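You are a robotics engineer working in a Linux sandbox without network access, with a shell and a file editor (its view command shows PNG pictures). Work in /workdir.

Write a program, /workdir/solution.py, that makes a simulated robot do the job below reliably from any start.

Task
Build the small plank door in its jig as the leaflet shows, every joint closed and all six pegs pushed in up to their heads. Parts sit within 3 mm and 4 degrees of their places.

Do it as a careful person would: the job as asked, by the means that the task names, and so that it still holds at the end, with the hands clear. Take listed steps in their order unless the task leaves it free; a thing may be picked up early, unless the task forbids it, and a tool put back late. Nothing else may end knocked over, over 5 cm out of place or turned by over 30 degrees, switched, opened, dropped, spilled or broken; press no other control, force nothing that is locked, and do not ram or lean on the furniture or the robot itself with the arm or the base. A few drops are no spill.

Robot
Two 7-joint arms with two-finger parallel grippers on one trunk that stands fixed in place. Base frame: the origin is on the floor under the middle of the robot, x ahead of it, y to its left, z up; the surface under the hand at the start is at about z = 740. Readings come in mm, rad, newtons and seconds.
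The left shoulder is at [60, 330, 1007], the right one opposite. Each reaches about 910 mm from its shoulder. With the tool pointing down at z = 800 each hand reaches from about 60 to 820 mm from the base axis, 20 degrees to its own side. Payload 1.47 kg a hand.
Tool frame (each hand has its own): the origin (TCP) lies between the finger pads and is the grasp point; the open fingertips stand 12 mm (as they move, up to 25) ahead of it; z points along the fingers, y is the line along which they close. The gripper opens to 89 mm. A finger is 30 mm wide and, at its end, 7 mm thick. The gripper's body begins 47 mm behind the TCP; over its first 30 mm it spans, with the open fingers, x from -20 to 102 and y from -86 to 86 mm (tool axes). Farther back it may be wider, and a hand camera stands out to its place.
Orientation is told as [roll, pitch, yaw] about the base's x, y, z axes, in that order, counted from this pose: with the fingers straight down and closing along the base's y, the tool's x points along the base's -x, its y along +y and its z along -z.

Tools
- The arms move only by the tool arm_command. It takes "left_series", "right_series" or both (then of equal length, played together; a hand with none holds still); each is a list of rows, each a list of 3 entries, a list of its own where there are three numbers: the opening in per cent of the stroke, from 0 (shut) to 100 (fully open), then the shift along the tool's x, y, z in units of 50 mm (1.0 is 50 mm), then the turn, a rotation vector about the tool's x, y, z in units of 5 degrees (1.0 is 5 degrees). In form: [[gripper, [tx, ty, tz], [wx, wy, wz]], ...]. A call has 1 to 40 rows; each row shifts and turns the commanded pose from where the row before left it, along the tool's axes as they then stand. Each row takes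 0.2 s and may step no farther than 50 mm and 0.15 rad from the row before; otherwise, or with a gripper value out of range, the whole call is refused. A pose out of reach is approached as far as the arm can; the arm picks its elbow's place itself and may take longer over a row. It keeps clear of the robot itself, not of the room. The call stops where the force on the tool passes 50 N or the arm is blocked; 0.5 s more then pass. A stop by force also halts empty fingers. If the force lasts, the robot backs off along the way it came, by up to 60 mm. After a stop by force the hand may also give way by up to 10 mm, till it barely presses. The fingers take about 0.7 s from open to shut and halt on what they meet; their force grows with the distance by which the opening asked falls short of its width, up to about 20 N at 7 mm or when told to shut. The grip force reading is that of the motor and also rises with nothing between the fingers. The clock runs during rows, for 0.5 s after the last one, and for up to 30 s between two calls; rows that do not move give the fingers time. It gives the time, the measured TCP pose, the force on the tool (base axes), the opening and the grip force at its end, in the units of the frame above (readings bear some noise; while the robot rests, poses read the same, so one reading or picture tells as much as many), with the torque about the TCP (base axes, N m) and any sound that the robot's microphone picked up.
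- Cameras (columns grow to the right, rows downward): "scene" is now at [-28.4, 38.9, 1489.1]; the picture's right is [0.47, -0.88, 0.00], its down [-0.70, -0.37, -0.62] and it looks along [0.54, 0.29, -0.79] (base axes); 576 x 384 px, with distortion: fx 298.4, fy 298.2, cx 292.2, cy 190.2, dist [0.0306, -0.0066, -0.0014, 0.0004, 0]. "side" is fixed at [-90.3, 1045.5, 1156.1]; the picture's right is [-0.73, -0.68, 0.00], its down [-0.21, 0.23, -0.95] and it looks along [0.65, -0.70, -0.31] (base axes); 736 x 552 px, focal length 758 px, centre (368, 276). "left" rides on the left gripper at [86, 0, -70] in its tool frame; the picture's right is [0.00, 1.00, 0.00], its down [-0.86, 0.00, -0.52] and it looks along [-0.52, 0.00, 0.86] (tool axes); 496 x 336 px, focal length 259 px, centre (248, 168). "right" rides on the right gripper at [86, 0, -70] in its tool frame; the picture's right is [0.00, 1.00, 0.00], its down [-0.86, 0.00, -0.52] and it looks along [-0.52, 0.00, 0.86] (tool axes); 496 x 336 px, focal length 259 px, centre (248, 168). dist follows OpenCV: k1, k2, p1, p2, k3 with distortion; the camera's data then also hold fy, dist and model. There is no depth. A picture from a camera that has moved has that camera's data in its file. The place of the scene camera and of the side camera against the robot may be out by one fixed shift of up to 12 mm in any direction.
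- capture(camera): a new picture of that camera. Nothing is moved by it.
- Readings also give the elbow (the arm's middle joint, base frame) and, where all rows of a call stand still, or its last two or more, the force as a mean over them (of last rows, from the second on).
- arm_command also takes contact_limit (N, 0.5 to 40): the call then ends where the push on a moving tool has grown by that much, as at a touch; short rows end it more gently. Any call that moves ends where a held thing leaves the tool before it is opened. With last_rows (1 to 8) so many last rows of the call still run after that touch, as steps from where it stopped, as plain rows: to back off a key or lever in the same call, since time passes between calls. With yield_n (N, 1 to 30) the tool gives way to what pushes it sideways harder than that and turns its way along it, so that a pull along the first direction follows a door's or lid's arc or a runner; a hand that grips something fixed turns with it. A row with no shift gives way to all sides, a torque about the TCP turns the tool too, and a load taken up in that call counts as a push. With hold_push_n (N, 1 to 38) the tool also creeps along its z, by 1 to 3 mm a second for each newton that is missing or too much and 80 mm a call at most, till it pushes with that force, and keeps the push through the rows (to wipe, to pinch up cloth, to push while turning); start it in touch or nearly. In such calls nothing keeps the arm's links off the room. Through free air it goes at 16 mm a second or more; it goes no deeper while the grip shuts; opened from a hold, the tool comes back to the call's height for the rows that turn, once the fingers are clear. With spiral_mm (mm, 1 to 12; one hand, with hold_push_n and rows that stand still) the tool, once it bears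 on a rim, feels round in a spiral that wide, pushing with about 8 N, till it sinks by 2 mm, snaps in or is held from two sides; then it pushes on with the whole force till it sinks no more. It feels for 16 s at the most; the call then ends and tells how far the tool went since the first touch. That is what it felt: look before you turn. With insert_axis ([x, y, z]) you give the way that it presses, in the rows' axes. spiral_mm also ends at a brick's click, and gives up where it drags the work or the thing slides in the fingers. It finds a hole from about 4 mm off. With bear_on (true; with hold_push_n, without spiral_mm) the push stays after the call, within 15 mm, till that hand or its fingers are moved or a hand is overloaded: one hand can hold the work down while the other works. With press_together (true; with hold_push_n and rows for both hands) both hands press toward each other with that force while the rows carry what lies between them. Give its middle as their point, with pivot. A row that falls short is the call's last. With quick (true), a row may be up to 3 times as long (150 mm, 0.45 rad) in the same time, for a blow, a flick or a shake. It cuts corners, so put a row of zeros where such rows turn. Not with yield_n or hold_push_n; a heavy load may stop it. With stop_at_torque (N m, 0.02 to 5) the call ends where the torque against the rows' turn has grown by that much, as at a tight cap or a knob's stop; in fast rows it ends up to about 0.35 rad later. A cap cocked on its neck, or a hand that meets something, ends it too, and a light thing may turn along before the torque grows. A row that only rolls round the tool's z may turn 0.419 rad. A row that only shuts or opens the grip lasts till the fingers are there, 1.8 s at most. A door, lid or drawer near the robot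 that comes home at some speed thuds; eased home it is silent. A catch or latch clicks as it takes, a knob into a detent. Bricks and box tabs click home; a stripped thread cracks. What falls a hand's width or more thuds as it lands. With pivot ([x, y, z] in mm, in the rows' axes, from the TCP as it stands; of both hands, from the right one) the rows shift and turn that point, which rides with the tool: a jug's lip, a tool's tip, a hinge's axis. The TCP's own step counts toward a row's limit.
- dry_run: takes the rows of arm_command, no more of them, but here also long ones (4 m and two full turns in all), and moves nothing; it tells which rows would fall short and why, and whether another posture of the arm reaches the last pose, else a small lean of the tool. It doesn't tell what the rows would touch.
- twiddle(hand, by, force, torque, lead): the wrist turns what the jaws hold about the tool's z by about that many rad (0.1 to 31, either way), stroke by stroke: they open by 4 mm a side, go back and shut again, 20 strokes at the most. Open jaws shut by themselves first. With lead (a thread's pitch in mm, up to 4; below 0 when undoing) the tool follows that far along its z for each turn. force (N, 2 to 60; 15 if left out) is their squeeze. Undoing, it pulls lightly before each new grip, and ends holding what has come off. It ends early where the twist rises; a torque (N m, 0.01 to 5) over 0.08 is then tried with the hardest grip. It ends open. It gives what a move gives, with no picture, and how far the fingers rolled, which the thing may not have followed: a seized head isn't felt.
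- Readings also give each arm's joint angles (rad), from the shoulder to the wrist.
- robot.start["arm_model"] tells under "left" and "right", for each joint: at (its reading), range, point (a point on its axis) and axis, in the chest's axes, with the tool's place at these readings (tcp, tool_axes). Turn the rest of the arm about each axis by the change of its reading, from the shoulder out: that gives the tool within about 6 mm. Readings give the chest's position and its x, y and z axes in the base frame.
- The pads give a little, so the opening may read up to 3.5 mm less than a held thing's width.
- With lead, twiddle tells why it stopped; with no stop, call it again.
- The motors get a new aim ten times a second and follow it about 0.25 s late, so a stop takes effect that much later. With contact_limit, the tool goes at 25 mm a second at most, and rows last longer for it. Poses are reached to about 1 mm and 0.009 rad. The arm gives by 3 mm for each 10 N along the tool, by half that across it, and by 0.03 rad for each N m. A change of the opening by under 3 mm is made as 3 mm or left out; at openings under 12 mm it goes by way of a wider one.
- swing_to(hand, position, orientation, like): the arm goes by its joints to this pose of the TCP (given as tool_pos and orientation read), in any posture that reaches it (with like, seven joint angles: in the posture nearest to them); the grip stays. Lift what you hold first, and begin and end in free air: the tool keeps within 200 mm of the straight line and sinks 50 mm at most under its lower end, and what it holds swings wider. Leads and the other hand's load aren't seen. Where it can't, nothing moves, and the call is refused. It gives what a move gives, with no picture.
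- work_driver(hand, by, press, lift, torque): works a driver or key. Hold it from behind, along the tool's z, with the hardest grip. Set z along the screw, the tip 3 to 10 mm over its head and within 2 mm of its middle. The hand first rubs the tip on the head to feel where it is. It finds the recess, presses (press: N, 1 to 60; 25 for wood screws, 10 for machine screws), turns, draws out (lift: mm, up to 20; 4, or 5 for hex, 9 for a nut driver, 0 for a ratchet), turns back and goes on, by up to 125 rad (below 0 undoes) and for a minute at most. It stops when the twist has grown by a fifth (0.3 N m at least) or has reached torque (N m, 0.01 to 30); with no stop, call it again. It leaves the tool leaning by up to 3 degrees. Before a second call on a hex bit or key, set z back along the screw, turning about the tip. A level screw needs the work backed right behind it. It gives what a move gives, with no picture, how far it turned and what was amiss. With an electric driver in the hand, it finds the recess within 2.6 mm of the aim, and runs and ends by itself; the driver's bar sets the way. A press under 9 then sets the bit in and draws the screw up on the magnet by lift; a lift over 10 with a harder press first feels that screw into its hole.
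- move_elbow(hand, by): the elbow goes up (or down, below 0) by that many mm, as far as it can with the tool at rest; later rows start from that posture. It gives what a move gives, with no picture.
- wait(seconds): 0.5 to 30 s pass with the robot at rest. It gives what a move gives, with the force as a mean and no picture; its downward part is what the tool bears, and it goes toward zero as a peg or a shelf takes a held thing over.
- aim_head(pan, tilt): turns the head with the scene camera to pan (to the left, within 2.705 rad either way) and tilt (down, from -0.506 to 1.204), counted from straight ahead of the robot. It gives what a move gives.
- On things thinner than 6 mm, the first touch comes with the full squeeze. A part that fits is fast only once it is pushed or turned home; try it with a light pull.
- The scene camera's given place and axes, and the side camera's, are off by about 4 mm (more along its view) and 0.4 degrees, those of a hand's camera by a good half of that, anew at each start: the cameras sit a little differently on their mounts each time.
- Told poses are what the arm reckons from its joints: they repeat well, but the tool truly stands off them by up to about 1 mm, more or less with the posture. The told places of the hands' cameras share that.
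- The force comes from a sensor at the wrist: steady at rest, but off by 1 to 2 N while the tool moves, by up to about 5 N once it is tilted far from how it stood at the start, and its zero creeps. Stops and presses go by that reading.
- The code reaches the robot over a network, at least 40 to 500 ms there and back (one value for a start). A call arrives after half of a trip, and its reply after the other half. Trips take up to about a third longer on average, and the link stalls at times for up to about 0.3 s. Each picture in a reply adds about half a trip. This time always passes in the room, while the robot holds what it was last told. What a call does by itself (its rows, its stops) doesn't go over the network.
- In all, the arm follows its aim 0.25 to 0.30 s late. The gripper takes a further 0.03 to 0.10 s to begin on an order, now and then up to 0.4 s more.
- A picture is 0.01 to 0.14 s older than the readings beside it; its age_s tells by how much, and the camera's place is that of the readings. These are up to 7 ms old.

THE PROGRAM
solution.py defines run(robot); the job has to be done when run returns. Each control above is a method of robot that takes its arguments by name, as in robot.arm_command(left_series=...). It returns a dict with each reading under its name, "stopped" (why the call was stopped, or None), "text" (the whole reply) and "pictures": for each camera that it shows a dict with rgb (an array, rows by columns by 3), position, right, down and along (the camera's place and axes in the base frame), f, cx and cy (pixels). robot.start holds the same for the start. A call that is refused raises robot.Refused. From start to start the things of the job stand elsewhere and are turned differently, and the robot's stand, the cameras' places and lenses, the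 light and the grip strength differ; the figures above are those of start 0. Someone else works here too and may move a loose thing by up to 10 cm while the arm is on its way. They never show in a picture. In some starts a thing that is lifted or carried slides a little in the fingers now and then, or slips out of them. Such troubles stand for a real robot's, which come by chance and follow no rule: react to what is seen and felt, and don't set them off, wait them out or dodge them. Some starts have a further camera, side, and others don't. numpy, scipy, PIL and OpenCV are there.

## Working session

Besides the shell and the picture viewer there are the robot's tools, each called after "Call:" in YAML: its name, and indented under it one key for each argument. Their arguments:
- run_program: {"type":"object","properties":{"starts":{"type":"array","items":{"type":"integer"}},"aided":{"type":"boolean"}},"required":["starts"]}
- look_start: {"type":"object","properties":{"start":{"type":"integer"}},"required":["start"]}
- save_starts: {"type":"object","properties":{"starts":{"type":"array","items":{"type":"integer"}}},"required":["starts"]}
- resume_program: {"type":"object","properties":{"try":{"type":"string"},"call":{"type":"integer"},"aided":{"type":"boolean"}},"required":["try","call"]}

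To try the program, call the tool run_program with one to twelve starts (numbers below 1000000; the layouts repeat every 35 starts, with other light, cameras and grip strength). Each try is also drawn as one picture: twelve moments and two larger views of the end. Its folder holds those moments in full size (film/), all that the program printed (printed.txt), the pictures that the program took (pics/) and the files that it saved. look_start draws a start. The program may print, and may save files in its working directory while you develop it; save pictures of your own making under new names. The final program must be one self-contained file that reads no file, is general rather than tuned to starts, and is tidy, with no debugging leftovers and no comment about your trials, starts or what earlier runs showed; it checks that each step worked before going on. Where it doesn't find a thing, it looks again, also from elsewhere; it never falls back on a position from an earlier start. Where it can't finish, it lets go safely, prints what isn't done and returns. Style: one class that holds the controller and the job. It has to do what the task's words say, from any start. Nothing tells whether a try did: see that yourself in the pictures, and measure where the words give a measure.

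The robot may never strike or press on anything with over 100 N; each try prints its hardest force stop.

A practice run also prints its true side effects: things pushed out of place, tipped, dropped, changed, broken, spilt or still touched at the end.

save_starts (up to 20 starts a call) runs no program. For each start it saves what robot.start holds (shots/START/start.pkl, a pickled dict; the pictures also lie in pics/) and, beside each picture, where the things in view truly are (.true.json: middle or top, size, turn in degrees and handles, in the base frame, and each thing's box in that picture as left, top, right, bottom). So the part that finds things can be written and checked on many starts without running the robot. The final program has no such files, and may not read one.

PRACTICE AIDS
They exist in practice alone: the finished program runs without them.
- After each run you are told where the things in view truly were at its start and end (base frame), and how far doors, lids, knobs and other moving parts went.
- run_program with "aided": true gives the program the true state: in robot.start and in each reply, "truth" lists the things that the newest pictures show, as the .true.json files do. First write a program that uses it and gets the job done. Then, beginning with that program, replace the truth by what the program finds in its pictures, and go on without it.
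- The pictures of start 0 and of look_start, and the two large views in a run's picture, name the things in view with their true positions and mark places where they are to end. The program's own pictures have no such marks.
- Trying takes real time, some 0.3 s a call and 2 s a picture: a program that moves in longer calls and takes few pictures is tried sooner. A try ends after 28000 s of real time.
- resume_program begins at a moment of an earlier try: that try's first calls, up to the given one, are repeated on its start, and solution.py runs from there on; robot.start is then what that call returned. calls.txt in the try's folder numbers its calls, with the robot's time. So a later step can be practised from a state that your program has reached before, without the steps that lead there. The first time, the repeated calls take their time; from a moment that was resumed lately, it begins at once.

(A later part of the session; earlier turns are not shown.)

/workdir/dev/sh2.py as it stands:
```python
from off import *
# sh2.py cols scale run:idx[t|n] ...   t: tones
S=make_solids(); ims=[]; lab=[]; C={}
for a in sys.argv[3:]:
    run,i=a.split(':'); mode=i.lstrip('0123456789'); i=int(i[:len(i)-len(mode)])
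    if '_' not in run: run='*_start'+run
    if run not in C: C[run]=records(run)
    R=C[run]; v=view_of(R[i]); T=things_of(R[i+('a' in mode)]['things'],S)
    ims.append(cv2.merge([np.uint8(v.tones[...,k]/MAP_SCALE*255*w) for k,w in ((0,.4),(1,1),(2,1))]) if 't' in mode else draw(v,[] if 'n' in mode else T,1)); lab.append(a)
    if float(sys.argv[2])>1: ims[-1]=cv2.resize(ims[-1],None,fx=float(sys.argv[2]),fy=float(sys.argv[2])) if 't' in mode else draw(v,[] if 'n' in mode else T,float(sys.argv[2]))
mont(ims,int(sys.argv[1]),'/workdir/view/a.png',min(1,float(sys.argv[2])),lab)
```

Call:
run_program:
  starts: [74,62,64,65,66,67,72,94,112,71,108,124]

```text
start 74: the program ran to its end; ended at 1815 s after 817 calls; force stops 0; side effects: none; picture: runs/022_start74/film.png
truly, at the start (base frame, mm): 
truly, at the end (base frame, mm): door stile middle [672.0, 340.0, 790.0], turned -90.0 degrees; door stile middle [672.0, 340.0, 950.0], turned -90.0 degrees; end rail middle [672.0, 175.0, 870.0], turned 89.0 degrees; middle rail middle [672.0, 340.0, 870.0], turned 90.0 degrees; end rail middle [672.0, 505.0, 870.0], turned -90.0 degrees; door board middle [672.0, 426.0, 836.0], turned 90.0 degrees; door board middle [672.0, 256.0, 836.0], turned -90.0 degrees; door board middle [672.0, 426.0, 902.0], turned -90.0 degrees; door board middle [672.0, 256.0, 902.0], turned -90.0 degrees; oak peg middle [668.0, 340.0, 786.0], turned -90.0 degrees; oak peg middle [668.0, 506.0, 786.0], turned -90.0 degrees; oak peg middle [668.0, 176.0, 786.0], turned -90.0 degrees; oak peg middle [668.0, 175.0, 952.0], turned -90.0 degrees; oak peg middle [669.0, 341.0, 953.0], turned -90.0 degrees; oak peg middle [669.0, 505.0, 952.0], turned -90.0 degrees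; dead bolt middle [472.0, -448.0, 747.0], turned -90.0 degrees

start 62: the program ran to its end; ended at 1541 s after 739 calls; force stops 0; side effects: none; picture: runs/022_start62/film.png
truly, at the start (base frame, mm): door stile middle [381.0, 478.0, 760.0], turned 89.0 degrees; door stile middle [514.0, 255.0, 760.0], turned -86.0 degrees; end rail middle [722.0, 590.0, 760.0], turned 70.0 degrees; middle rail middle [536.0, 742.0, 751.0], turned -125.0 degrees; end rail middle [731.0, 361.0, 751.0], turned -173.0 degrees; door board middle [562.0, -30.0, 781.0], turned -90.0 degrees; door board middle [602.0, -30.0, 781.0], turned -90.0 degrees; door board middle [642.0, -30.0, 781.0], turned -90.0 degrees; door board middle [682.0, -30.0, 781.0], turned -90.0 degrees; oak peg middle [470.0, 629.0, 767.0], turned -90.0 degrees; oak peg middle [470.0, 591.0, 767.0], turned -90.0 degrees; oak peg middle [470.0, 553.0, 767.0], turned -90.0 degrees; oak peg middle [470.0, 9.0, 767.0], turned -90.0 degrees; oak peg middle [470.0, -29.0, 767.0], turned -90.0 degrees; oak peg middle [470.0, -67.0, 767.0], turned -90.0 degrees; brass lever middle [570.0, -200.0, 759.0], turned -90.0 degrees
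truly, at the end (base frame, mm): door stile middle [622.0, 290.0, 790.0], turned -90.0 degrees; door stile middle [622.0, 289.0, 950.0], turned -90.0 degrees; end rail middle [622.0, 455.0, 870.0], turned -90.0 degrees; middle rail middle [622.0, 290.0, 870.0], turned -90.0 degrees; end rail middle [622.0, 125.0, 870.0], turned 90.0 degrees; door board middle [622.0, 204.0, 836.0], turned -90.0 degrees; door board middle [622.0, 375.0, 836.0], turned 90.0 degrees; door board middle [622.0, 205.0, 902.0], turned -90.0 degrees; door board middle [622.0, 375.0, 902.0], turned -90.0 degrees; oak peg middle [618.0, 290.0, 786.0], turned -90.0 degrees; oak peg middle [618.0, 455.0, 786.0], turned -90.0 degrees; oak peg middle [618.0, 125.0, 786.0], turned -90.0 degrees; oak peg middle [619.0, 125.0, 952.0], turned -91.0 degrees; oak peg middle [619.0, 289.0, 952.0], turned -90.0 degrees; oak peg middle [619.0, 454.0, 953.0], turned -90.0 degrees; dead bolt middle [422.0, -498.0, 747.0], turned -90.0 degrees

start 64: the program ran to its end; ended at 2081 s after 981 calls; force stops 0; side effects: none; picture: runs/022_start64/film.png
truly, at the start (base frame, mm): door stile middle [478.0, 315.0, 760.0], turned 88.0 degrees; door stile middle [407.0, 260.0, 760.0], turned -90.0 degrees; end rail middle [694.0, 719.0, 751.0], turned 108.0 degrees; middle rail middle [426.0, 716.0, 751.0], turned 92.0 degrees; end rail middle [347.0, 495.0, 751.0], turned -180.0 degrees; door board middle [512.0, -30.0, 781.0], turned -90.0 degrees; door board middle [552.0, -30.0, 781.0], turned -90.0 degrees; door board middle [592.0, -30.0, 781.0], turned -90.0 degrees; door board middle [632.0, -30.0, 781.0], turned -90.0 degrees; oak peg middle [420.0, 629.0, 767.0],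 turned -90.0 degrees; oak peg middle [420.0, 591.0, 767.0], turned -90.0 degrees; oak peg middle [420.0, 553.0, 767.0], turned -90.0 degrees; oak peg middle [420.0, 9.0, 767.0], turned -90.0 degrees; oak peg middle [420.0, -29.0, 767.0], turned -90.0 degrees; oak peg middle [420.0, -67.0, 767.0], turned -90.0 degrees; brass lever middle [520.0, -199.0, 759.0], turned -90.0 degrees
truly, at the end (base frame, mm): door stile middle [571.0, 291.0, 790.0], turned -90.0 degrees; door stile middle [572.0, 290.0, 950.0], turned 90.0 degrees; end rail middle [572.0, 455.0, 870.0], turned -90.0 degrees; middle rail middle [572.0, 290.0, 870.0], turned 90.0 degrees; end rail middle [572.0, 125.0, 870.0], turned 89.0 degrees; door board middle [572.0, 205.0, 836.0], turned 90.0 degrees; door board middle [571.0, 375.0, 836.0], turned 90.0 degrees; door board middle [572.0, 206.0, 902.0], turned -90.0 degrees; door board middle [572.0, 375.0, 902.0], turned 90.0 degrees; oak peg middle [568.0, 455.0, 786.0], turned -90.0 degrees; oak peg middle [568.0, 126.0, 786.0], turned -90.0 degrees; oak peg middle [568.0, 290.0, 786.0], turned -90.0 degrees; oak peg middle [569.0, 291.0, 952.0], turned -90.0 degrees; oak peg middle [568.0, 125.0, 952.0], turned -90.0 degrees; oak peg middle [569.0, 455.0, 952.0], turned -90.0 degrees; dead bolt middle [372.0, -498.0, 747.0], turned -90.0 degrees

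start 65: the program ran to its end; ended at 1766 s after 815 calls; force stops 0; side effects: none; picture: runs/022_start65/film.png
truly, at the start (base frame, mm): door stile middle [421.0, 354.0, 760.0], turned 91.0 degrees; door stile middle [335.0, 300.0, 760.0], turned -93.0 degrees; end rail middle [691.0, 456.0, 751.0], turned 165.0 degrees; middle rail middle [342.0, 673.0, 751.0], turned -39.0 degrees; end rail middle [690.0, 419.0, 773.0], turned 177.0 degrees; door board middle [512.0, 20.0, 781.0], turned -90.0 degrees; door board middle [552.0, 20.0, 781.0], turned -90.0 degrees; door board middle [592.0, 20.0, 781.0], turned -90.0 degrees; door board middle [632.0, 20.0, 781.0], turned -90.0 degrees; oak peg middle [420.0, 679.0, 767.0], turned -90.0 degrees; oak peg middle [420.0, 641.0, 767.0], turned -90.0 degrees; oak peg middle [420.0, 603.0, 767.0], turned -90.0 degrees; oak peg middle [420.0, 59.0, 767.0], turned -90.0 degrees; oak peg middle [420.0, 21.0, 767.0], turned -90.0 degrees; oak peg middle [420.0, -17.0, 767.0], turned -90.0 degrees; brass lever middle [520.0, -150.0, 759.0], turned -90.0 degrees
truly, at the end (base frame, mm): door stile middle [572.0, 340.0, 790.0], turned 90.0 degrees; door stile middle [572.0, 339.0, 950.0], turned -90.0 degrees; end rail middle [572.0, 505.0, 870.0], turned -89.0 degrees; middle rail middle [572.0, 339.0, 870.0], turned -90.0 degrees; end rail middle [572.0, 175.0, 870.0], turned 90.0 degrees; door board middle [572.0, 254.0, 836.0], turned 90.0 degrees; door board middle [572.0, 425.0, 836.0], turned 90.0 degrees; door board middle [572.0, 425.0, 902.0], turned -90.0 degrees; door board middle [572.0, 255.0, 902.0], turned -90.0 degrees; oak peg middle [568.0, 505.0, 952.0], turned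 -90.0 degrees; oak peg middle [569.0, 340.0, 952.0], turned -90.0 degrees; oak peg middle [569.0, 175.0, 952.0], turned -90.0 degrees; oak peg middle [568.0, 175.0, 786.0], turned -90.0 degrees; oak peg middle [568.0, 340.0, 786.0], turned -90.0 degrees; oak peg middle [568.0, 505.0, 786.0], turned -89.0 degrees; dead bolt middle [372.0, -448.0, 747.0], turned -90.0 degrees

start 66: the program ran to its end; ended at 1720 s after 788 calls; force stops 0; side effects: none; picture: runs/022_start66/film.png
truly, at the start (base frame, mm): door stile middle [625.0, 227.0, 760.0], turned -92.0 degrees; door stile middle [313.0, 270.0, 760.0], turned -88.0 degrees; end rail middle [466.0, 88.0, 769.0], turned 82.0 degrees; middle rail middle [453.0, 433.0, 768.0], turned -27.0 degrees; end rail middle [557.0, 668.0, 751.0], turned -78.0 degrees; door board middle [462.0, -80.0, 781.0], turned -90.0 degrees; door board middle [502.0, -80.0, 781.0], turned -90.0 degrees; door board middle [542.0, -80.0, 781.0], turned -90.0 degrees; door board middle [582.0, -80.0, 781.0], turned -90.0 degrees; oak peg middle [370.0, 579.0, 767.0], turned -90.0 degrees; oak peg middle [370.0, 541.0, 767.0], turned -90.0 degrees; oak peg middle [370.0, 503.0, 767.0], turned -90.0 degrees; oak peg middle [370.0, -41.0, 767.0], turned -90.0 degrees; oak peg middle [370.0, -79.0, 767.0], turned -90.0 degrees; oak peg middle [370.0, -117.0, 767.0], turned -90.0 degrees; brass lever middle [470.0, -250.0, 759.0], turned -90.0 degrees
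truly, at the end (base frame, mm): door stile middle [522.0, 240.0, 790.0], turned 90.0 degrees; door stile middle [522.0, 240.0, 950.0], turned -90.0 degrees; end rail middle [522.0, 405.0, 870.0], turned -90.0 degrees; middle rail middle [522.0, 240.0, 870.0], turned 90.0 degrees; end rail middle [522.0, 75.0, 870.0], turned 90.0 degrees; door board middle [522.0, 154.0, 836.0], turned 90.0 degrees; door board middle [522.0, 325.0, 836.0], turned -90.0 degrees; door board middle [522.0, 155.0, 902.0], turned 90.0 degrees; door board middle [522.0, 325.0, 902.0], turned 90.0 degrees; oak peg middle [518.0, 405.0, 952.0], turned -90.0 degrees; oak peg middle [518.0, 75.0, 952.0], turned -90.0 degrees; oak peg middle [519.0, 240.0, 952.0], turned -90.0 degrees; oak peg middle [518.0, 405.0, 786.0], turned -90.0 degrees; oak peg middle [518.0, 75.0, 786.0], turned -90.0 degrees; oak peg middle [518.0, 240.0, 786.0], turned -90.0 degrees; dead bolt middle [322.0, -548.0, 747.0], turned -90.0 degrees

start 67: the program ran to its end; ended at 1748 s after 779 calls; force stops 0; side effects: none; picture: runs/022_start67/film.png
truly, at the start (base frame, mm): door stile middle [511.0, 235.0, 760.0], turned -91.0 degrees; door stile middle [404.0, 266.0, 760.0], turned -86.0 degrees; end rail middle [742.0, 406.0, 751.0], turned -146.0 degrees; middle rail middle [402.0, 639.0, 751.0], turned 154.0 degrees; end rail middle [532.0, 727.0, 751.0], turned 136.0 degrees; door board middle [562.0, -80.0, 781.0], turned -90.0 degrees; door board middle [602.0, -80.0, 781.0], turned -90.0 degrees; door board middle [642.0, -80.0, 781.0], turned -90.0 degrees; door board middle [682.0, -80.0, 781.0], turned -90.0 degrees; oak peg middle [470.0, 579.0, 767.0], turned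 -90.0 degrees; oak peg middle [470.0, 541.0, 767.0], turned -90.0 degrees; oak peg middle [470.0, 503.0, 767.0], turned -90.0 degrees; oak peg middle [470.0, -41.0, 767.0], turned -90.0 degrees; oak peg middle [470.0, -79.0, 767.0], turned -90.0 degrees; oak peg middle [470.0, -117.0, 767.0], turned -90.0 degrees; brass lever middle [570.0, -249.0, 759.0], turned -90.0 degrees
truly, at the end (base frame, mm): door stile middle [621.0, 240.0, 790.0], turned 90.0 degrees; door stile middle [622.0, 240.0, 950.0], turned -90.0 degrees; end rail middle [622.0, 75.0, 870.0], turned 90.0 degrees; middle rail middle [622.0, 240.0, 870.0], turned 90.0 degrees; end rail middle [622.0, 405.0, 870.0], turned -89.0 degrees; door board middle [622.0, 155.0, 836.0], turned -90.0 degrees; door board middle [622.0, 325.0, 836.0], turned -90.0 degrees; door board middle [622.0, 326.0, 902.0], turned 90.0 degrees; door board middle [622.0, 156.0, 902.0], turned -90.0 degrees; oak peg middle [618.0, 405.0, 952.0], turned -90.0 degrees; oak peg middle [618.0, 241.0, 952.0], turned -91.0 degrees; oak peg middle [619.0, 76.0, 952.0], turned -90.0 degrees; oak peg middle [618.0, 405.0, 786.0], turned -90.0 degrees; oak peg middle [618.0, 74.0, 786.0], turned -90.0 degrees; oak peg middle [618.0, 240.0, 786.0], turned -90.0 degrees; dead bolt middle [422.0, -548.0, 747.0], turned -90.0 degrees

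start 72: the program ran to its end; ended at 1784 s after 802 calls; force stops 0; side effects: none; picture: runs/022_start72/film.png
truly, at the start (base frame, mm): door stile middle [438.0, 240.0, 760.0], turned 90.0 degrees; door stile middle [358.0, 306.0, 760.0], turned -90.0 degrees; end rail middle [705.0, 600.0, 751.0], turned -89.0 degrees; middle rail middle [751.0, 523.0, 810.0], turned -180.0 degrees; end rail middle [697.0, 395.0, 751.0], turned -23.0 degrees; door board middle [512.0, -80.0, 781.0], turned -90.0 degrees; door board middle [552.0, -80.0, 781.0], turned -90.0 degrees; door board middle [592.0, -80.0, 781.0], turned -90.0 degrees; door board middle [632.0, -80.0, 781.0], turned -90.0 degrees; oak peg middle [420.0, 579.0, 767.0], turned -90.0 degrees; oak peg middle [420.0, 541.0, 767.0], turned -90.0 degrees; oak peg middle [420.0, 503.0, 767.0], turned -90.0 degrees; oak peg middle [420.0, -41.0, 767.0], turned -90.0 degrees; oak peg middle [420.0, -79.0, 767.0], turned -90.0 degrees; oak peg middle [420.0, -117.0, 767.0], turned -90.0 degrees; brass lever middle [520.0, -250.0, 759.0], turned -90.0 degrees
truly, at the end (base frame, mm): door stile middle [572.0, 240.0, 790.0], turned -90.0 degrees; door stile middle [572.0, 240.0, 950.0], turned -90.0 degrees; end rail middle [572.0, 74.0, 870.0], turned 90.0 degrees; middle rail middle [572.0, 239.0, 870.0], turned 90.0 degrees; end rail middle [572.0, 404.0, 870.0], turned -90.0 degrees; door board middle [572.0, 324.0, 836.0], turned -90.0 degrees; door board middle [572.0, 154.0, 836.0], turned -90.0 degrees; door board middle [572.0, 154.0, 902.0], turned 90.0 degrees; door board middle [572.0, 324.0, 902.0], turned 90.0 degrees; oak peg middle [568.0, 405.0, 786.0],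 turned -90.0 degrees; oak peg middle [568.0, 404.0, 953.0], turned -89.0 degrees; oak peg middle [568.0, 240.0, 786.0], turned -90.0 degrees; oak peg middle [568.0, 74.0, 786.0], turned -90.0 degrees; oak peg middle [568.0, 75.0, 952.0], turned -90.0 degrees; oak peg middle [569.0, 240.0, 952.0], turned -90.0 degrees; dead bolt middle [372.0, -548.0, 747.0], turned -90.0 degrees

start 94: the program ran to its end; ended at 1723 s after 869 calls; force stops 0; side effects: none; picture: runs/022_start94/film.png
truly, at the start (base frame, mm): door stile middle [540.0, 263.0, 760.0], turned -95.0 degrees; door stile middle [456.0, 306.0, 760.0], turned -87.0 degrees; end rail middle [770.0, 430.0, 776.0], turned -149.0 degrees; middle rail middle [766.0, 439.0, 754.0], turned 30.0 degrees; end rail middle [771.0, 713.0, 751.0], turned -149.0 degrees; door board middle [612.0, -30.0, 781.0], turned -90.0 degrees; door board middle [652.0, -30.0, 781.0], turned -90.0 degrees; door board middle [692.0, -30.0, 781.0], turned -90.0 degrees; door board middle [732.0, -30.0, 781.0], turned -90.0 degrees; oak peg middle [520.0, 629.0, 767.0], turned -90.0 degrees; oak peg middle [520.0, 591.0, 767.0], turned -90.0 degrees; oak peg middle [520.0, 553.0, 767.0], turned -90.0 degrees; oak peg middle [520.0, 9.0, 767.0], turned -90.0 degrees; oak peg middle [520.0, -29.0, 767.0], turned -90.0 degrees; oak peg middle [520.0, -67.0, 767.0], turned -90.0 degrees; brass lever middle [620.0, -200.0, 759.0], turned -90.0 degrees
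truly, at the end (base frame, mm): door stile middle [672.0, 290.0, 790.0], turned 90.0 degrees; door stile middle [672.0, 290.0, 950.0], turned -90.0 degrees; end rail middle [672.0, 125.0, 870.0], turned 89.0 degrees; middle rail middle [672.0, 290.0, 870.0], turned -90.0 degrees; end rail middle [672.0, 455.0, 870.0], turned -90.0 degrees; door board middle [672.0, 205.0, 836.0], turned 90.0 degrees; door board middle [672.0, 376.0, 836.0], turned -90.0 degrees; door board middle [672.0, 375.0, 902.0], turned 90.0 degrees; door board middle [672.0, 205.0, 902.0], turned -90.0 degrees; oak peg middle [668.0, 455.0, 786.0], turned -90.0 degrees; oak peg middle [668.0, 290.0, 786.0], turned -90.0 degrees; oak peg middle [668.0, 126.0, 786.0], turned -90.0 degrees; oak peg middle [669.0, 455.0, 952.0], turned -90.0 degrees; oak peg middle [668.0, 124.0, 952.0], turned -90.0 degrees; oak peg middle [669.0, 289.0, 952.0], turned -90.0 degrees; dead bolt middle [472.0, -498.0, 747.0], turned -90.0 degrees

start 112: the program ran to its end; ended at 1798 s after 829 calls; force stops 0; side effects: none; picture: runs/022_start112/film.png
truly, at the start (base frame, mm): door stile middle [471.0, 218.0, 760.0], turned -88.0 degrees; door stile middle [404.0, 147.0, 760.0], turned -86.0 degrees; end rail middle [610.0, 370.0, 796.0], turned 180.0 degrees; middle rail middle [759.0, 454.0, 775.0], turned 95.0 degrees; end rail middle [744.0, 319.0, 751.0], turned -7.0 degrees; door board middle [562.0, -80.0, 781.0], turned -90.0 degrees; door board middle [602.0, -80.0, 781.0], turned -90.0 degrees; door board middle [642.0, -80.0, 781.0], turned -90.0 degrees; door board middle [682.0, -80.0, 781.0], turned -90.0 degrees; oak peg middle [470.0, 579.0, 767.0], turned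 -90.0 degrees; oak peg middle [470.0, 541.0, 767.0], turned -90.0 degrees; oak peg middle [470.0, 503.0, 767.0], turned -90.0 degrees; oak peg middle [470.0, -41.0, 767.0], turned -90.0 degrees; oak peg middle [470.0, -79.0, 767.0], turned -90.0 degrees; oak peg middle [470.0, -117.0, 767.0], turned -90.0 degrees; brass lever middle [570.0, -250.0, 759.0], turned -90.0 degrees
truly, at the end (base frame, mm): door stile middle [622.0, 240.0, 790.0], turned -90.0 degrees; door stile middle [622.0, 240.0, 950.0], turned 90.0 degrees; end rail middle [622.0, 405.0, 870.0], turned -90.0 degrees; middle rail middle [622.0, 240.0, 870.0], turned 90.0 degrees; end rail middle [622.0, 75.0, 870.0], turned 90.0 degrees; door board middle [622.0, 155.0, 836.0], turned 90.0 degrees; door board middle [622.0, 325.0, 836.0], turned 90.0 degrees; door board middle [622.0, 325.0, 902.0], turned 90.0 degrees; door board middle [622.0, 156.0, 902.0], turned -90.0 degrees; oak peg middle [618.0, 75.0, 786.0], turned -90.0 degrees; oak peg middle [618.0, 241.0, 787.0], turned -90.0 degrees; oak peg middle [618.0, 405.0, 786.0], turned -90.0 degrees; oak peg middle [619.0, 75.0, 952.0], turned -90.0 degrees; oak peg middle [619.0, 405.0, 952.0], turned -90.0 degrees; oak peg middle [619.0, 241.0, 952.0], turned -90.0 degrees; dead bolt middle [422.0, -548.0, 747.0], turned -90.0 degrees

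start 71: the program ran to its end; ended at 1773 s after 763 calls; force stops 0; side effects: none; picture: runs/022_start71/film.png
truly, at the start (base frame, mm): door stile middle [540.0, 323.0, 760.0], turned 82.0 degrees; door stile middle [447.0, 302.0, 760.0], turned -88.0 degrees; end rail middle [375.0, 473.0, 751.0], turned -6.0 degrees; middle rail middle [543.0, 742.0, 751.0], turned -78.0 degrees; end rail middle [738.0, 315.0, 751.0], turned -156.0 degrees; door board middle [562.0, -30.0, 781.0], turned -90.0 degrees; door board middle [602.0, -30.0, 781.0], turned -90.0 degrees; door board middle [642.0, -30.0, 781.0], turned -90.0 degrees; door board middle [682.0, -30.0, 781.0], turned -90.0 degrees; oak peg middle [470.0, 629.0, 767.0], turned -90.0 degrees; oak peg middle [470.0, 591.0, 767.0], turned -90.0 degrees; oak peg middle [470.0, 553.0, 767.0], turned -90.0 degrees; oak peg middle [470.0, 9.0, 767.0], turned -90.0 degrees; oak peg middle [470.0, -29.0, 767.0], turned -90.0 degrees; oak peg middle [470.0, -67.0, 767.0], turned -90.0 degrees; brass lever middle [570.0, -200.0, 759.0], turned -90.0 degrees
truly, at the end (base frame, mm): door stile middle [622.0, 290.0, 790.0], turned -90.0 degrees; door stile middle [622.0, 290.0, 950.0], turned 90.0 degrees; end rail middle [622.0, 455.0, 870.0], turned -90.0 degrees; middle rail middle [622.0, 290.0, 870.0], turned -90.0 degrees; end rail middle [622.0, 125.0, 870.0], turned 90.0 degrees; door board middle [622.0, 205.0, 836.0], turned 90.0 degrees; door board middle [622.0, 374.0, 836.0], turned 90.0 degrees; door board middle [622.0, 375.0, 902.0], turned -90.0 degrees; door board middle [622.0, 205.0, 902.0], turned 90.0 degrees; oak peg middle [618.0, 124.0, 786.0], turned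 -90.0 degrees; oak peg middle [618.0, 289.0, 786.0], turned -90.0 degrees; oak peg middle [618.0, 455.0, 786.0], turned -90.0 degrees; oak peg middle [619.0, 125.0, 952.0], turned -90.0 degrees; oak peg middle [619.0, 454.0, 952.0], turned -90.0 degrees; oak peg middle [619.0, 290.0, 952.0], turned -90.0 degrees; dead bolt middle [422.0, -498.0, 747.0], turned -90.0 degrees

start 108: the program ran to its end; ended at 1748 s after 847 calls; force stops 0; side effects: none; picture: runs/022_start108/film.png
truly, at the start (base frame, mm): 
truly, at the end (base frame, mm): 
Not done: board, stile, peg, peg, peg, peg, peg, peg (the fingers didn't get the board)

start 124: the program ran to its end; ended at 1838 s after 868 calls; force stops 0; side effects: none; picture: runs/022_start124/film.png
truly, at the start (base frame, mm): 
truly, at the end (base frame, mm): door stile middle [672.0, 240.0, 790.0], turned -90.0 degrees; door stile middle [672.0, 240.0, 950.0], turned 90.0 degrees; end rail middle [672.0, 75.0, 870.0], turned 90.0 degrees; middle rail middle [672.0, 240.0, 870.0], turned -90.0 degrees; end rail middle [672.0, 405.0, 870.0], turned -90.0 degrees; door board middle [672.0, 155.0, 836.0], turned 90.0 degrees; door board middle [672.0, 325.0, 836.0], turned 90.0 degrees; door board middle [672.0, 155.0, 902.0], turned -90.0 degrees; door board middle [672.0, 326.0, 902.0], turned -90.0 degrees; oak peg middle [668.0, 239.0, 786.0], turned -90.0 degrees; oak peg middle [668.0, 405.0, 952.0], turned -90.0 degrees; oak peg middle [669.0, 240.0, 952.0], turned -90.0 degrees; oak peg middle [669.0, 75.0, 952.0], turned -90.0 degrees; oak peg middle [668.0, 405.0, 786.0], turned -90.0 degrees; oak peg middle [668.0, 75.0, 786.0], turned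 -90.0 degrees; dead bolt middle [472.0, -548.0, 747.0], turned -90.0 degrees
```

```bash
cd /workdir; python3 dev/sm.py '022_*' | cut -c1-520; grep -h missing runs/022_*/log.txt | cut -c1-150; grep -E "PLAN|PUSH|SETBACK|BARS|find board|right mount" runs/022_start108/log.txt | cut -c1-190 | tail -34
```

```text
62: |S+.|E+.g|E+.|M+.|B++(1.7,2.2)|B++.|B++.|B++(0.7,2.1)|S+.|P+.|P+.|P+(1.1,5.1)p-0.3.|P+.|P+(1.4,7.2)p-18.5.|P+........ END 1360s cpu 143 calls 739
64: |S+.|E <398 v33 end rail isn't where it was> <>|E+.|M+.|E+.|B++.|B++.|B++(1.2,2.0)|B++.|S+.|P-+(1.1,5.5)rp0.2.|Prrrrrr <1149 v136 is no way to the place of the peg> rrrrrrrrrrr <1202 v138 peg isn't where it was> |P+(2.1,13.4)p-0.5.|Prrrrrrrrr+(1.3,4.5)p-0.1.|P+(0.8,4.4)p-17.6.|P+(1.2,9.2)p-17.7.|P+(0.8,7.8)p-19.2........ END 1763s cpu 196 calls 981
65: |S++.|E+.|E+.|M+.|B++(2.3,4.2)p0.5.|B++.|B++.|B++.|S+.|P+(1.0,5.6)p-0.9.|P+.|P+.|P+.|P+++(1.1,10.0)p-19.2.|P+(1.5,11.7)p-19.5........ END 1575s cpu 172 calls 815
66: |E|S+.|E+.|M+.|E+.|B++(1.3,2.3)|B++.|B++(1.9,4.2)p1.0(2.3,4.4)|B++.|S+.|P+.|P+(0.8,4.4)p-1.1.|P+.|P+.|P+.|P+........ END 1557s cpu 191 calls 788
67: |S+.|E+.|E+.|Mr+.|B++.|B++.|B++.|B++(1.9,2.8)|S+.|P----+.|P+.|P+(1.5,5.3)p-0.2.|P+(1.4,8.6)p-19.6.|P+.|P+(1.2,6.1)p-17.6........ END 1565s cpu 183 calls 779
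71: |S+.|E+.|M+.|E+.|B++(1.5,1.9)|B++(1.4,2.4)|B++.|B++.|S+.|P+.|P+.|P+.|P+(1.0,8.7)p-18.9.|P+(0.8,4.7)p-19.5.|P+(1.4,9.6)p-18.3........ END 1487s cpu 144 calls 763
72: |S+.|M <387 v33 middle rail slipped out> |M+.|E+.|E+.|B++.|B++.|B++.|B++(2.0,3.4)|S+.|P+(0.7,4.5)p0.1.|P+.|P+.|P+.|P+(1.6,12.9)p-19.2.|P+(0.8,6.1)p-17.6..r...... END 1559s cpu 188 calls 802
74: |S+.|M|E+.|none|E|E+.|M+.|B++(1.1,2.0)|B++.|B++.|B++.|S+.|P+.|P+.|P+(1.1,4.0)p0.3.|P+(2.0,17.2)p-7.5.|P+.|P+(1.2,9.6)p-18.7........ END 1588s cpu 195 calls 817
94: missing |S+(0.7,3.1)p1.1(0.6,2.4)|none|push <494 v60 end rail isn't where it was> |E+.|M+.|E+.|B++(1.6,2.2)|B++.|B++.|B++.|S+.|P+.|P+.|P+.|P+.|P+.|P+(0.9,5.2)p-18.1.(0.8,2.6)...... END 1568s cpu 177 calls 869
108: |S+.|E+.|E+.|Mr+.|B++.|none|B+|B++(1.8,2.5)|none|B+|B++.|none|B+|B <1139 v131 board slipped out>  <1291 v164 board isn't where it was> <>|none <1389 v184 part can be taken> |none<>|none<>|none<>|none|push <1511 v203 board isn't where it was> |B<><>|B <1616 v226 fingers didn't get the board>  END 1620s cpu 304 calls 847
112: |E|S+.|M+.|E+.|E+.|B++(1.7,2.3)|B++.|B++.|B++.|S+.|P+.|P+.|P+(1.0,4.9)p-0.1.r|P+(1.6,11.3)p-19.5.|P+(1.0,6.3)p-18.3.|P+(1.0,3.1)p-17.7........ END 1607s cpu 186 calls 829
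124: |S+.|M+.|E+.|E+.|B <530 v61 board slipped out> |B++(1.4,2.4)|B++(1.4,2.0)|B++.|none|B+|B++.r|S+.|P+.|P+.|P+.|P+(1.1,9.6)p-20.1.|P+(1.4,9.1)p-18.3.|P+(1.8,12.1)p-19.0.(1.1,1.8)...... END 1584s cpu 166 calls 868
  316 missing [] mount [ 0.37  1.27 -4.59  3.26  0.49 -0.38] [ 0.01  0.68 -0.61  0.52 -0.98 -1.23  0.01]
  325 missing [] mount [-2.02  0.27  1.85  3.92 -0.37 -1.17] [-0.    1.23  0.14 -0.61  0.68  1.79 -0.02]
  226 missing [] mount [-2.52  2.55 -2.58  4.7  -0.77  1.91] [ 0.01 -0.19  0.52  0.4  -0.31  0.55 -0.01]
  287 missing [] mount [-1.52 -0.41  1.62  0.77  4.47  1.29] [-0.01 -0.14 -0.36  0.28 -0.26 -0.24  0.01]
  307 missing [] mount [ 2.3  -0.02 -1.83  0.13  2.46 -0.25] [-0.01  0.96  0.5  -0.4  -1.09  2.11 -0.  ]
  318 missing [] mount [-1.62 -2.49 -1.67 -0.79 -1.41 -1.96] [ 0.    0.89  0.64 -0.2   0.28 -0.15 -0.05]
  316 missing [] mount [-1.37  3.33 -3.34  1.41  3.97  2.92] [ 0.   -0.39 -0.25  0.1  -0.17  0.22  0.02]
  323 missing [] mount [-1.04  0.    2.61 -1.61 -1.48 -6.26] [ 0.01  0.07  0.55  0.17 -0.14 -0.45  0.01]
  270 missing [] mount [-2.08  2.28  0.2   0.24 -2.09 -2.38] [-0.01 -0.36 -0.52 -0.31 -0.7  -0.26  0.  ]
  237 missing [] mount [-1.   -0.29 -1.4   3.73 -1.24  1.27] [ 0.   -0.73  0.23 -0.43  0.14 -0.43  0.03]
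  328 missing [] mount [ 0.22  0.05  2.92  4.14  6.61 -6.7 ] [-0.    5.03 -1.95 -4.2   2.64  2.02  0.08]
  243 missing ['middle rail'] mount [ 1.65  0.57 -2.91  4.48  2.35 -1.61] [-0.   -0.94 -0.91 -1.35 -0.01 -0.26 -0.04]
  742 right mount [ 0.58  0.61  3.38  1.67 -0.86  0.28] [-1.15 -0.13 -0.46  0.32 -0.28  0.3  -0.01]
  778 PLAN board at [702. -80. 780.] -> [662. -80. 813.] cost -10.4 ease 1.00 w 8/22 pick [ 30.   0. -90.] home [60.  0. 90.] short 0 grip [  0. -27.   5.] n41
  848 PLAN board at [662. -80. 812.] -> [722. 325. 835.] cost 2.2 ease 1.00 w 66/80 pick [  1. -50.   0.] home [ 58. -69. -50.] short 32 grip [-7. -3. -0.] n33
  922 PLAN none board [741.67 -79.99 780.34]
  952 PLAN board at [742. -80. 780.] -> [662. -80. 780.] cost -18.9 ease 0.85 w 8/22 pick [ 20.  -0. -90.] home [-20.  -0.  90.] short 0 grip [-0.  5. 23.] n41
 1004 PLAN board at [661. -80. 780.] -> [722. 155. 901.] cost -1.0 ease 0.81 w 8/22 pick [-30.  -0.  90.] home [-30.  -0.  90.] short 4 grip [-0.  4. 27.] n25
 1055 PLAN none board [781.35 -80.75 779.99]
 1077 PLAN board at [782. -80. 780.] -> [662. -80. 780.] cost -18.4 ease 0.41 w 8/22 pick [30. -4. 91.] home [-30.  -0. -90.] short 0 grip [-0.  5. 27.] n43
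 1125 PLAN board at [661. -79. 780.] -> [722. 325. 901.] cost 1.7 ease 0.56 w 8/22 pick [-30.  -0.  90.] home [-30.  -0.  90.] short 20 grip [  0. -32.  28.] n30
 1139 SETBACK the board slipped out
 1170   find board 0.44 0.44 [714.16 344.25 877.33]
 1274   find board 0.77 0.77 [653.21 162.6  753.19]
 1291 SETBACK the board isn't where it was
 1317   find board 0.78 0.78 [653.44 162.09 751.63]
 1325 SETBACK the board isn't where it was
 1354   find board 0.76 0.76 [653.9  162.84 751.46]
 1365 PLAN none board [653.43 162.37 750.86]
 1389 SETBACK no part can be taken
 1396 PLAN none board [653.65 162.51 750.72]
 1414 SETBACK no part can be taken
 1422 PLAN none board [653.19 162.62 750.8 ]
 1442 SETBACK no part can be taken
 1449 PLAN none board [651.83 162.56 751.54]
 1470 SETBACK no part can be taken
 1476 PLAN none board [653.11 162.25 751.15]
 1493 PUSH board [653.5  161.13 752.53] [array([646.39, 159.81, 834.66]), array([646.39, 159.81, 784.66]), array([646.39, 159.81, 784.66]), array([580.16,  80.12, 776.03])] [  1.06 -43.85 17
 1511 SETBACK the board isn't where it was
 1533   find board 0.71 0.71 [598.85  98.05 744.06]
 1546 PLAN board at [599.  98. 744.] -> [722. 325. 901.] cost 3.4 ease 0.50 w 66/80 pick [-0.  5. 91.] home [  0. -90.  90.] short 20 grip [-19.  -1.   0.] n35
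 1555 SETBACK the board isn't where it was
 1563 SETBACK the board isn't where it was
 1591   find board 0.75 0.75 [598.94  98.46 742.83]
 1600 PLAN board at [599.  98. 744.] -> [722. 325. 901.] cost 3.4 ease 0.53 w 66/80 pick [ 0.  4. 91.] home [  0. -90.  90.] short 20 grip [-19.  -1.   0.] n35
 1616 SETBACK the fingers didn't get the board
```

```bash
cd /workdir/dev; awk '$1>=1274 && $1<=1620' ../runs/022_start108/log.txt | grep -vE "text every|unseen|swing|CHECK" | awk '!/ move / || $1>1600' | sed -E 's/ +/ /g' | cut -c1-200 | awk '/ view /{v=v" "$3; next} {if(v!="")print " views"v; v=""; print}'
```

```text
 1274 find board 0.77 0.77 [653.21 162.6 753.19]
 views 163 164
 1291 FAILTRACK board 133 [0.43 0.36] [653.73 162.99 750.72] [ 2.51 -0.36 0.35 -0.24 -5.2 1.08]
 1291 SETBACK the board isn't where it was
 views 165 166 167 168 169 170 171
 1317 find board 0.78 0.78 [653.44 162.09 751.63]
 views 172 173
 1325 FAILTRACK board 113 [0.45 0.38] [653.64 162.37 751.03] [ 0.63 -0.28 -0.02 -0.05 -2.94 0.8 ]
 1325 SETBACK the board isn't where it was
 views 174 175 176 177 178 179 180
 1354 find board 0.76 0.76 [653.9 162.84 751.46]
 views 181 182
 1364 track board 113 [0.59] [653.43 162.37 750.86] [0.47 0.5 0.58 0.07 0.15 0.13]
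 1365 PLAN none board [653.43 162.37 750.86]
 views 183 184
 1382 track board 129 [0.74] [653.56 162.59 750.44] [ 0.43 -0.22 -0.02 -0.08 -0.41 0.09]
 1389 SETBACK no part can be taken
 views 185 186
 1396 track board 125 [0.64] [653.65 162.51 750.72] [-0.25 0.08 -0.15 -0.05 -0.74 -0.04]
 1396 PLAN none board [653.65 162.51 750.72]
 views 187 188
 1410 track board 107 [0.59] [653.47 162.55 750.44] [ 0.24 -0.03 0.24 0.01 0.93 -0.23]
 1414 SETBACK no part can be taken
 views 189 190
 1422 track board 114 [0.73] [653.19 162.62 750.8 ] [-0.42 -0.05 0.2 0.04 0.21 0.16]
 1422 PLAN none board [653.19 162.62 750.8 ]
 views 191 192
 1435 track board 117 [0.57] [653.05 162.44 750.78] [-0.02 0.18 0.13 0.09 0.12 -0.05]
 1442 SETBACK no part can be taken
 views 193 194
 1449 track board 117 [0.61] [651.83 162.56 751.54] [-1.03 -0.07 1.01 -0.04 2.84 -0.31]
 1449 PLAN none board [651.83 162.56 751.54]
 views 195 196
 1466 track board 104 [0.76] [653.39 162.2 751.28] [ 0.71 0.29 -1.43 -0.07 -2.24 0.04]
 1470 SETBACK no part can be taken
 views 197 198
 1476 track board 94 [0.64] [653.11 162.25 751.15] [ 0.05 -0.03 0.31 0.13 0.06 0.52]
 1476 PLAN none board [653.11 162.25 751.15]
 views 199 200
 1489 track board 49 [0.4 0.62] [653.5 161.13 752.53] [-1.22 1.08 -0.79 -0.98 -5.35 -2.52]
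 1493 PUSH board [653.5 161.13 752.53] [array([646.39, 159.81, 834.66]), array([646.39, 159.81, 784.66]), array([646.39, 159.81, 784.66]), array([580.16, 80.12, 776.03])] [ 1.06 -43.85 177.55] [ -0.96
 views 201
 1498 track board 26 [0.49] [653.6 161.25 752.53] [ 0.02 -0.12 -0.1 -0.04 0.02 -0.02]
 1501 text stopped in row 10 (left hand): the force on the tool changed by as much as was asked; the commanded pose now lies on the row's line, as far along as the tool got
 views 202 203
 1510 track stile 268 [0.87 0.58] [514.71 203.46 759.61] [-0.83 0.41 0.39 0.16 0.66 0.17]
 1511 FAILTRACK board 120 [0.09 0.43] [596.38 97.95 742.47] [ 0.67 -18.33 -13.92 -2.71 3. 0.25]
 1511 SETBACK the board isn't where it was
 views 204 205 206 207 208 209 210
 1533 find board 0.71 0.71 [598.85 98.05 744.06]
 views 211 212
 1544 track board 98 [0.56] [599.43 97.53 744.15] [-0.13 0.53 -0.56 -0.04 -0.48 -0.57]
 1546 PLAN board at [599. 98. 744.] -> [722. 325. 901.] cost 3.4 ease 0.50 w 66/80 pick [-0. 5. 91.] home [ 0. -90. 90.] short 20 grip [-19. -1. 0.] n35
 views 213
 1555 FAILTRACK board 65 [0.36 0.31] [599.36 97.55 744.2 ] [-0.04 -0.01 0.06 -0.04 0. -0.02]
 1555 SETBACK the board isn't where it was
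 views 214 215
 1563 track stile 205 [0.85 0.55] [515.05 204.51 760. ] [ 0.34 -1.05 -0.38 -0.04 -0.5 -0.08]
 1563 FAILTRACK board 96 [0.4 0.4] [596.42 99.01 743.22] [ 1.17 -1.52 2.9 0.04 8.69 0.09]
 1563 SETBACK the board isn't where it was
 views 216 217 218 219 220 221 222
 1591 find board 0.75 0.75 [598.94 98.46 742.83]
 views 223 224
 1600 track board 97 [0.59] [599.35 97.83 744.46] [-1.66 0.63 -0.26 -0.07 0.71 -0.01]
 1600 PLAN board at [599. 98. 744.] -> [722. 325. 901.] cost 3.4 ease 0.53 w 66/80 pick [ 0. 4. 91.] home [ 0. -90. 90.] short 20 grip [-19. -1. 0.] n35
 1602 move [ 490.72 146.53 1129.13] miss [-0.9 -0.56 0.24 0.14 -0.07 -0.01] F [0.5 0.2 0.3] [ 0. 0.09 -0.03] 88.8 [-1.75 0.52 2.3 2.01 -0.27 1.11 -1.59]
 1608 move [605.21 97.86 823.67] miss [-1.19 0.28 -1.25 0.02 -0.02 0.09] F [0.2 0.3 0. ] [-0.03 0.05 0.02] 80.0 [ 1. 0.79 -0.8 1.56 0.63 1.14 -1.53]
 1609 move [605.21 97.86 823.67] miss [-0.94 -0.01 -0.46 -0.04 0.02 0.07] F [0.2 0.5 0.1] [-0.05 0.04 0.02] 80.0 [ 1. 0.79 -0.8 1.56 0.63 1.14 -1.53]
 views 225
 1610 track board 65 [0.48 0.41] [599.22 98.4 744.6 ] [-0.13 -0.57 0.13 -0. 0. 0.03]
 1610 move [605.21 97.62 823.67] miss [-0.7 -0.01 -0.56 -0.04 0.02 0.07] F [0.2 0.5 0.2] [-0.06 0.04 0.02] 80.0 [ 1. 0.79 -0.8 1.56 0.63 1.14 -1.53]
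 1612 move [600.65 98.36 763.97] miss [-1.14 0.33 -1.04 -0.03 0.05 0.07] F [0.3 0.6 0.1] [-0.06 0.06 0.02] 80.0 {'contact_limit': 8} [ 0.98 0.88 -0.75 1.6 0.7 1.03 -1.56]
 views 226
 1613 track board 69 [0.44 0.36] [599.56 98.55 744.33] [ 0.25 -0.14 -0.36 -0.04 0.03 0.09]
 1615 move [600.56 97.85 763.65] miss [-1.17 3.7 7.81 -0.77 -0.18 -0. ] F [ 0.9 1. 11. ] [-0.04 0.05 -0.01] 0.0 [ 0.98 0.87 -0.76 1.59 0.69 1.03 -1.56]
 1616 move [604.75 96.75 771.22] miss [-0.1 0.02 -0.3 0. -0.11 -0.06] F [0.1 0.5 0.1] [-0.05 0.03 0.02] 80.0 [ 0.98 0.86 -0.75 1.59 0.69 1.03 -1.56]
 1616 SETBACK the fingers didn't get the board
 1617 move [604.75 96.75 786.22] miss [ 0.11 -2.8 -8.43 0.68 0.23 -0.04] F [0.2 0.4 0.1] [-0.03 0.04 0.01] 80.0 {'contact_limit': 15} [ 0.98 0.85 -0.76 1.59 0.67 1.05 -1.55]
 1620 move [ 280. 520. 1109.13] miss [-0.12 0. -0.31 0.14 -0. 0.24] F [0.6 0.6 0.2] [-0.07 0.1 0.01] 80.0 [ 0.86 -1.19 -0.68 2.1 -0.7 2.02 -2.03]
 1620 cpu 303.902788542 calls 847 rss 1424
```

```bash
cd /workdir/dev; python3 sh2.py 3 1 022_start108:163n 022_start108:164n 022_start108:164 022_start108:213n 022_start108:226n 022_start108:226; cat p3.py
```

```text
# ---------------------------------------------------------------- the parts

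SIDES = (-1, 1)
HOLE_RADIUS = 4.5
BOARD_SLOTS = [(x, 0, 41) for x in (-60, -20, 20, 60)]
PEG_SLOTS = [(-8, y, 27) for y in (-38, 0, 38)]
ROLLS = [turn(X * angle) for angle in (0, -0.5, 0.5)]
JOINTS = (-165.0, 0.0, 165.0)       # along a stile


HANDLES = {                         # where a part can be held: a box, the axis across which, and how unwelcome
    "stile": [(block(22, 400, 40), 0, 0), (block(22, 400, 40), 2, 0.5)],
    "end rail": [(block(22, 40, 120), 1, 0), (block(22, 40, 120), 0, 0.2), (block(7.8, 25.8, 196), 1, 0.5)],
    "middle rail": [(block(22, 50, 120), 1, 0), (block(22, 50, 120), 0, 0.2), (block(7.8, 35.8, 196), 1, 0.5)],
    "board": [(block(8, 30, 64), 0, 0), (block(8, 130, 64), 0, 1), (block(6, 50, 66), 2, 0.5), (block(6, 100, 66), 2, 2)],
    "peg": [(block((-22, -8), 12, 12), 1, 0)],
}


def stile_solid():
    pieces = [block((4.3 * s, 11 * s), 400, 40) for s in SIDES]
    pieces += [block(8.6, (178.3 * s, 200 * s), 40) for s in SIDES]
    pieces += [block(8.6, (18.3 * s, 151.7 * s), (-20, 13)) for s in SIDES]
    return make_solid("stile", pieces, [np.array([11.0 * s, y, -3]) for s in SIDES for y in JOINTS])


def rail_solid(name, width, core):
    pieces = [block((4.6 * s, 11 * s), width, 120) for s in SIDES] + [block(9.2, core, 120)]
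    pieces.append(np.r_[block(7.8, width - 14.2, 192), block(4.5, width - 18, 198)])
    return make_solid(name, pieces, [np.array([3.9 * s, 0, 83.0 * t]) for s in SIDES for t in SIDES])


def jig_solid():
    pieces = [block(84, 444, (0, 14)), block(23, 402, (14, 30))]
    pieces += [np.r_[block((11.5 * s, 28 * s), (63 * t, 113 * t), (14, 49)),
                     block((14.5 * s, 28 * s), (63 * t, 113 * t), (54, 54))] for s in SIDES for t in SIDES]
    pieces += [np.r_[block(32, (200.7 * t, 218 * t), (14, 47)), block(32, (203.7 * t, 218 * t), (52, 52))]
               for t in SIDES]
    return make_solid("jig", pieces)


def make_solids():
    rack = [block(156, 100, (0, 8))] + [block(np.clip((x - 15.2, x + 15.2), -75, 75), 90, (8, 24))
                                        for x in (-80, -40, 0, 40, 80)]
    shank = [(x, radius * np.cos(a), radius * np.sin(a))
             for x, radius in ((-8, 4), (18, 4), (22, 2.6)) for a in np.radians(np.arange(15, 360, 30))]
    solids = [
        stile_solid(), jig_solid(), rail_solid("end rail", 40, (-20, 13)), rail_solid("middle rail", 50, 36),
        make_solid("board", [np.r_[block(8, 129, 63), block(5, 132, 66)]]),
        make_solid("peg", [block((-22, -8), 11.5, 11.5), np.array(shank)], spacing=1.8),
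        make_solid("peg block", [block(32, 116, (6, 42)), block(40, 116, (0, 6))]),
        make_solid("stand", [block(164, 72, (0, 6)), block(148, 56, (6, 46))]),
        make_solid("rack", rack),
        make_solid("full rack", rack + [block(8, 132, 66) + slot for slot in BOARD_SLOTS]),
        make_solid("leaflet", [np.r_[block((0, 190), 420, (0, 0)), block((148, 150), 420, (258, 258))]], spacing=6),
    ]
    for s in solids:
        s.fixed = s.name not in HANDLES
        s.wooden = {"leaflet": 0, "full rack": 0.7, "board": 0.3}.get(s.name, 1)
        s.boxes = s.pieces if s.fixed else [block(*zip(s.low, s.high))]
        s.doubts = {"stile": FLIPS[:2], "end rail": FLIPS[:2], "peg": ROLLS}.get(s.name, FLIPS[:1])
        s.core = s.inner
        if s.name == "peg":
            s.inner = (s.skin[:, :3] - 1.5 * s.skin[:, 3:])[::2]
            s.core = s.inner[s.inner[:, 0] < -11]
        if "rail" in s.name:
            s.boxes = [block(22, 2 * s.high[1], 120)]
        if s.name == "leaflet":
            s.boxes = [block((0, 190), 420, (0, 1))]
        s.grips = [grip for handle in HANDLES.get(s.name, ()) for grip in make_grips(s, *handle)]
    return {solid.name: solid for solid in solids}


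def make_grips(solid, box, axis, price):
    """Holds on a box across one axis: for each way to turn the tool, its poses in the solid's axes and their faults."""
    low, high = box.min(0), box.max(0)
    width, across = (high - low)[axis], np.roll(np.eye(3), -axis, axis=0)
    ticks = [np.linspace(a - 10, b + 10, 15) if b - a < 70 else np.linspace(a, b, 13) for a, b in zip(low, high)]
    ticks[axis] = [(low + high)[axis] / 2]
    tips = np.array(list(product(*ticks)))
    pad = np.array(list(product(np.arange(-14, 15, 2), [0], np.arange(-29, 0, 2))))
    weight = 7e-6 * sum(ConvexHull(piece).volume for piece in solid.pieces)
    for side, angle in product(SIDES, np.radians(np.arange(0, 360, 10))):
        ahead = np.cos(angle) * across[1] + np.sin(angle) * across[2]
        tool = frame(np.cross(side * across[0], ahead), side * across[0], ahead, np.zeros(3))
        spots = tips[:, None] + apply(tool, pad)
        touching = ((spots >= low) & (spots <= high)).all(2)
        count = touching.sum(1)
        middle = touching @ pad / np.maximum(count, 1)[:, None]
        radius = np.sqrt(np.abs(touching @ np.square(pad).sum(1) / np.maximum(count, 1) - np.square(middle).sum(1)) + 1)
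        fault = price + 60 / np.maximum(count, 1) + weight * norm(tips + apply(tool, middle), axis=1) / (13 * radius)
        fault += np.maximum(depth_in(solid, tips + apply(tool, MOUNT[:3, 3] - fingertip(width) * Z)) + 40, 0) / 15
        order = [i for i in np.argsort(fault) if count[i] >= 18 and fault[i] < 5]
        yield Record(tool=tool, width=width, origins=tips[order] - fingertip(width) * ahead, faults=fault[order])


# ---------------------------------------------------------------- the hand

OPEN = 88.8
LENS = 0.544                        # the camera's lean toward the fingers
MOUNT = frame(Y, [-np.cos(LENS), 0, -np.sin(LENS)], [-np.sin(LENS), 0, np.cos(LENS)], [86, 0, -70])


def fingertip(width):
    """How far the fingertips stand ahead of the TCP at this opening."""
    return np.interp(width, (0, 22, 40, 50, 62, 75, 89), (24.2, 25, 24, 22.8, 20.5, 17, 12))


@lru_cache(256)
def hand_boxes(width):
    """The gripper, its camera and the wrist as boxes (low and high corner) in tool axes."""
    tip, half = fingertip(width), width / 2
    finger = [((-15, half, tip - 18), (15, half + 7, tip)),
              ((-15, half, tip - 48), (15, half + 13, tip - 18)),
              ((-15, half - 4, tip - 58), (15, half + 28, tip - 45)),
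              ((-12, half - 10, tip - 100), (12, min(half + 52, 87), tip - 55))]
    body = [((-26, -52, -90), (26, 52, -47)), ((-35, -50, -150), (35, 50, -90)),
            ((-57, -18, -119), (-30, 18, -83)), ((-46, -52, -290), (46, 52, -150)),
            ((72, -22, -102), (106, 22, -64)), ((30, -10, -128), (80, 10, -92))]
    return np.sort(np.r_[finger, np.multiply(finger, (1, -1, 1)), body], axis=1)


def hand_extent(pose, width, direction):
    """How far the hand reaches in a direction of the base frame."""
    return (hand_boxes(width) * (direction @ pose[:3, :3])).max(1).sum(1).max() + direction @ pose[:3, 3]


def touching(pose, width, direction, spot):
    """The pose shifted so that the fingertips, coming in that direction, just touch the spot."""
    corners = apply(pose, block(30, width + 14, (0, fingertip(width))))
    ahead = corners @ direction
    return shift(spot - corners[ahead > ahead.max() - 1].mean(0)) @ pose


def hand_room(pose, width, cloud, most=8):
    """How far the hand keeps off the points, up to the most that matters."""
    low, high = hand_boxes(width).transpose(1, 2, 0)[..., None]
    x, y, z = local = pose[:3, :3].T @ cloud.T - (pose[:3, 3] @ pose[:3, :3])[:, None]
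    near = (np.abs(x) < 15 + most) & (z < 25 + most) | (np.abs(x - 25) < 82 + most) & (z < most - 47)
    local = local[:, None, near & (np.abs(y) < 87 + most)]
    return np.maximum(low - local, local - high).max(0).min(initial=most)
```

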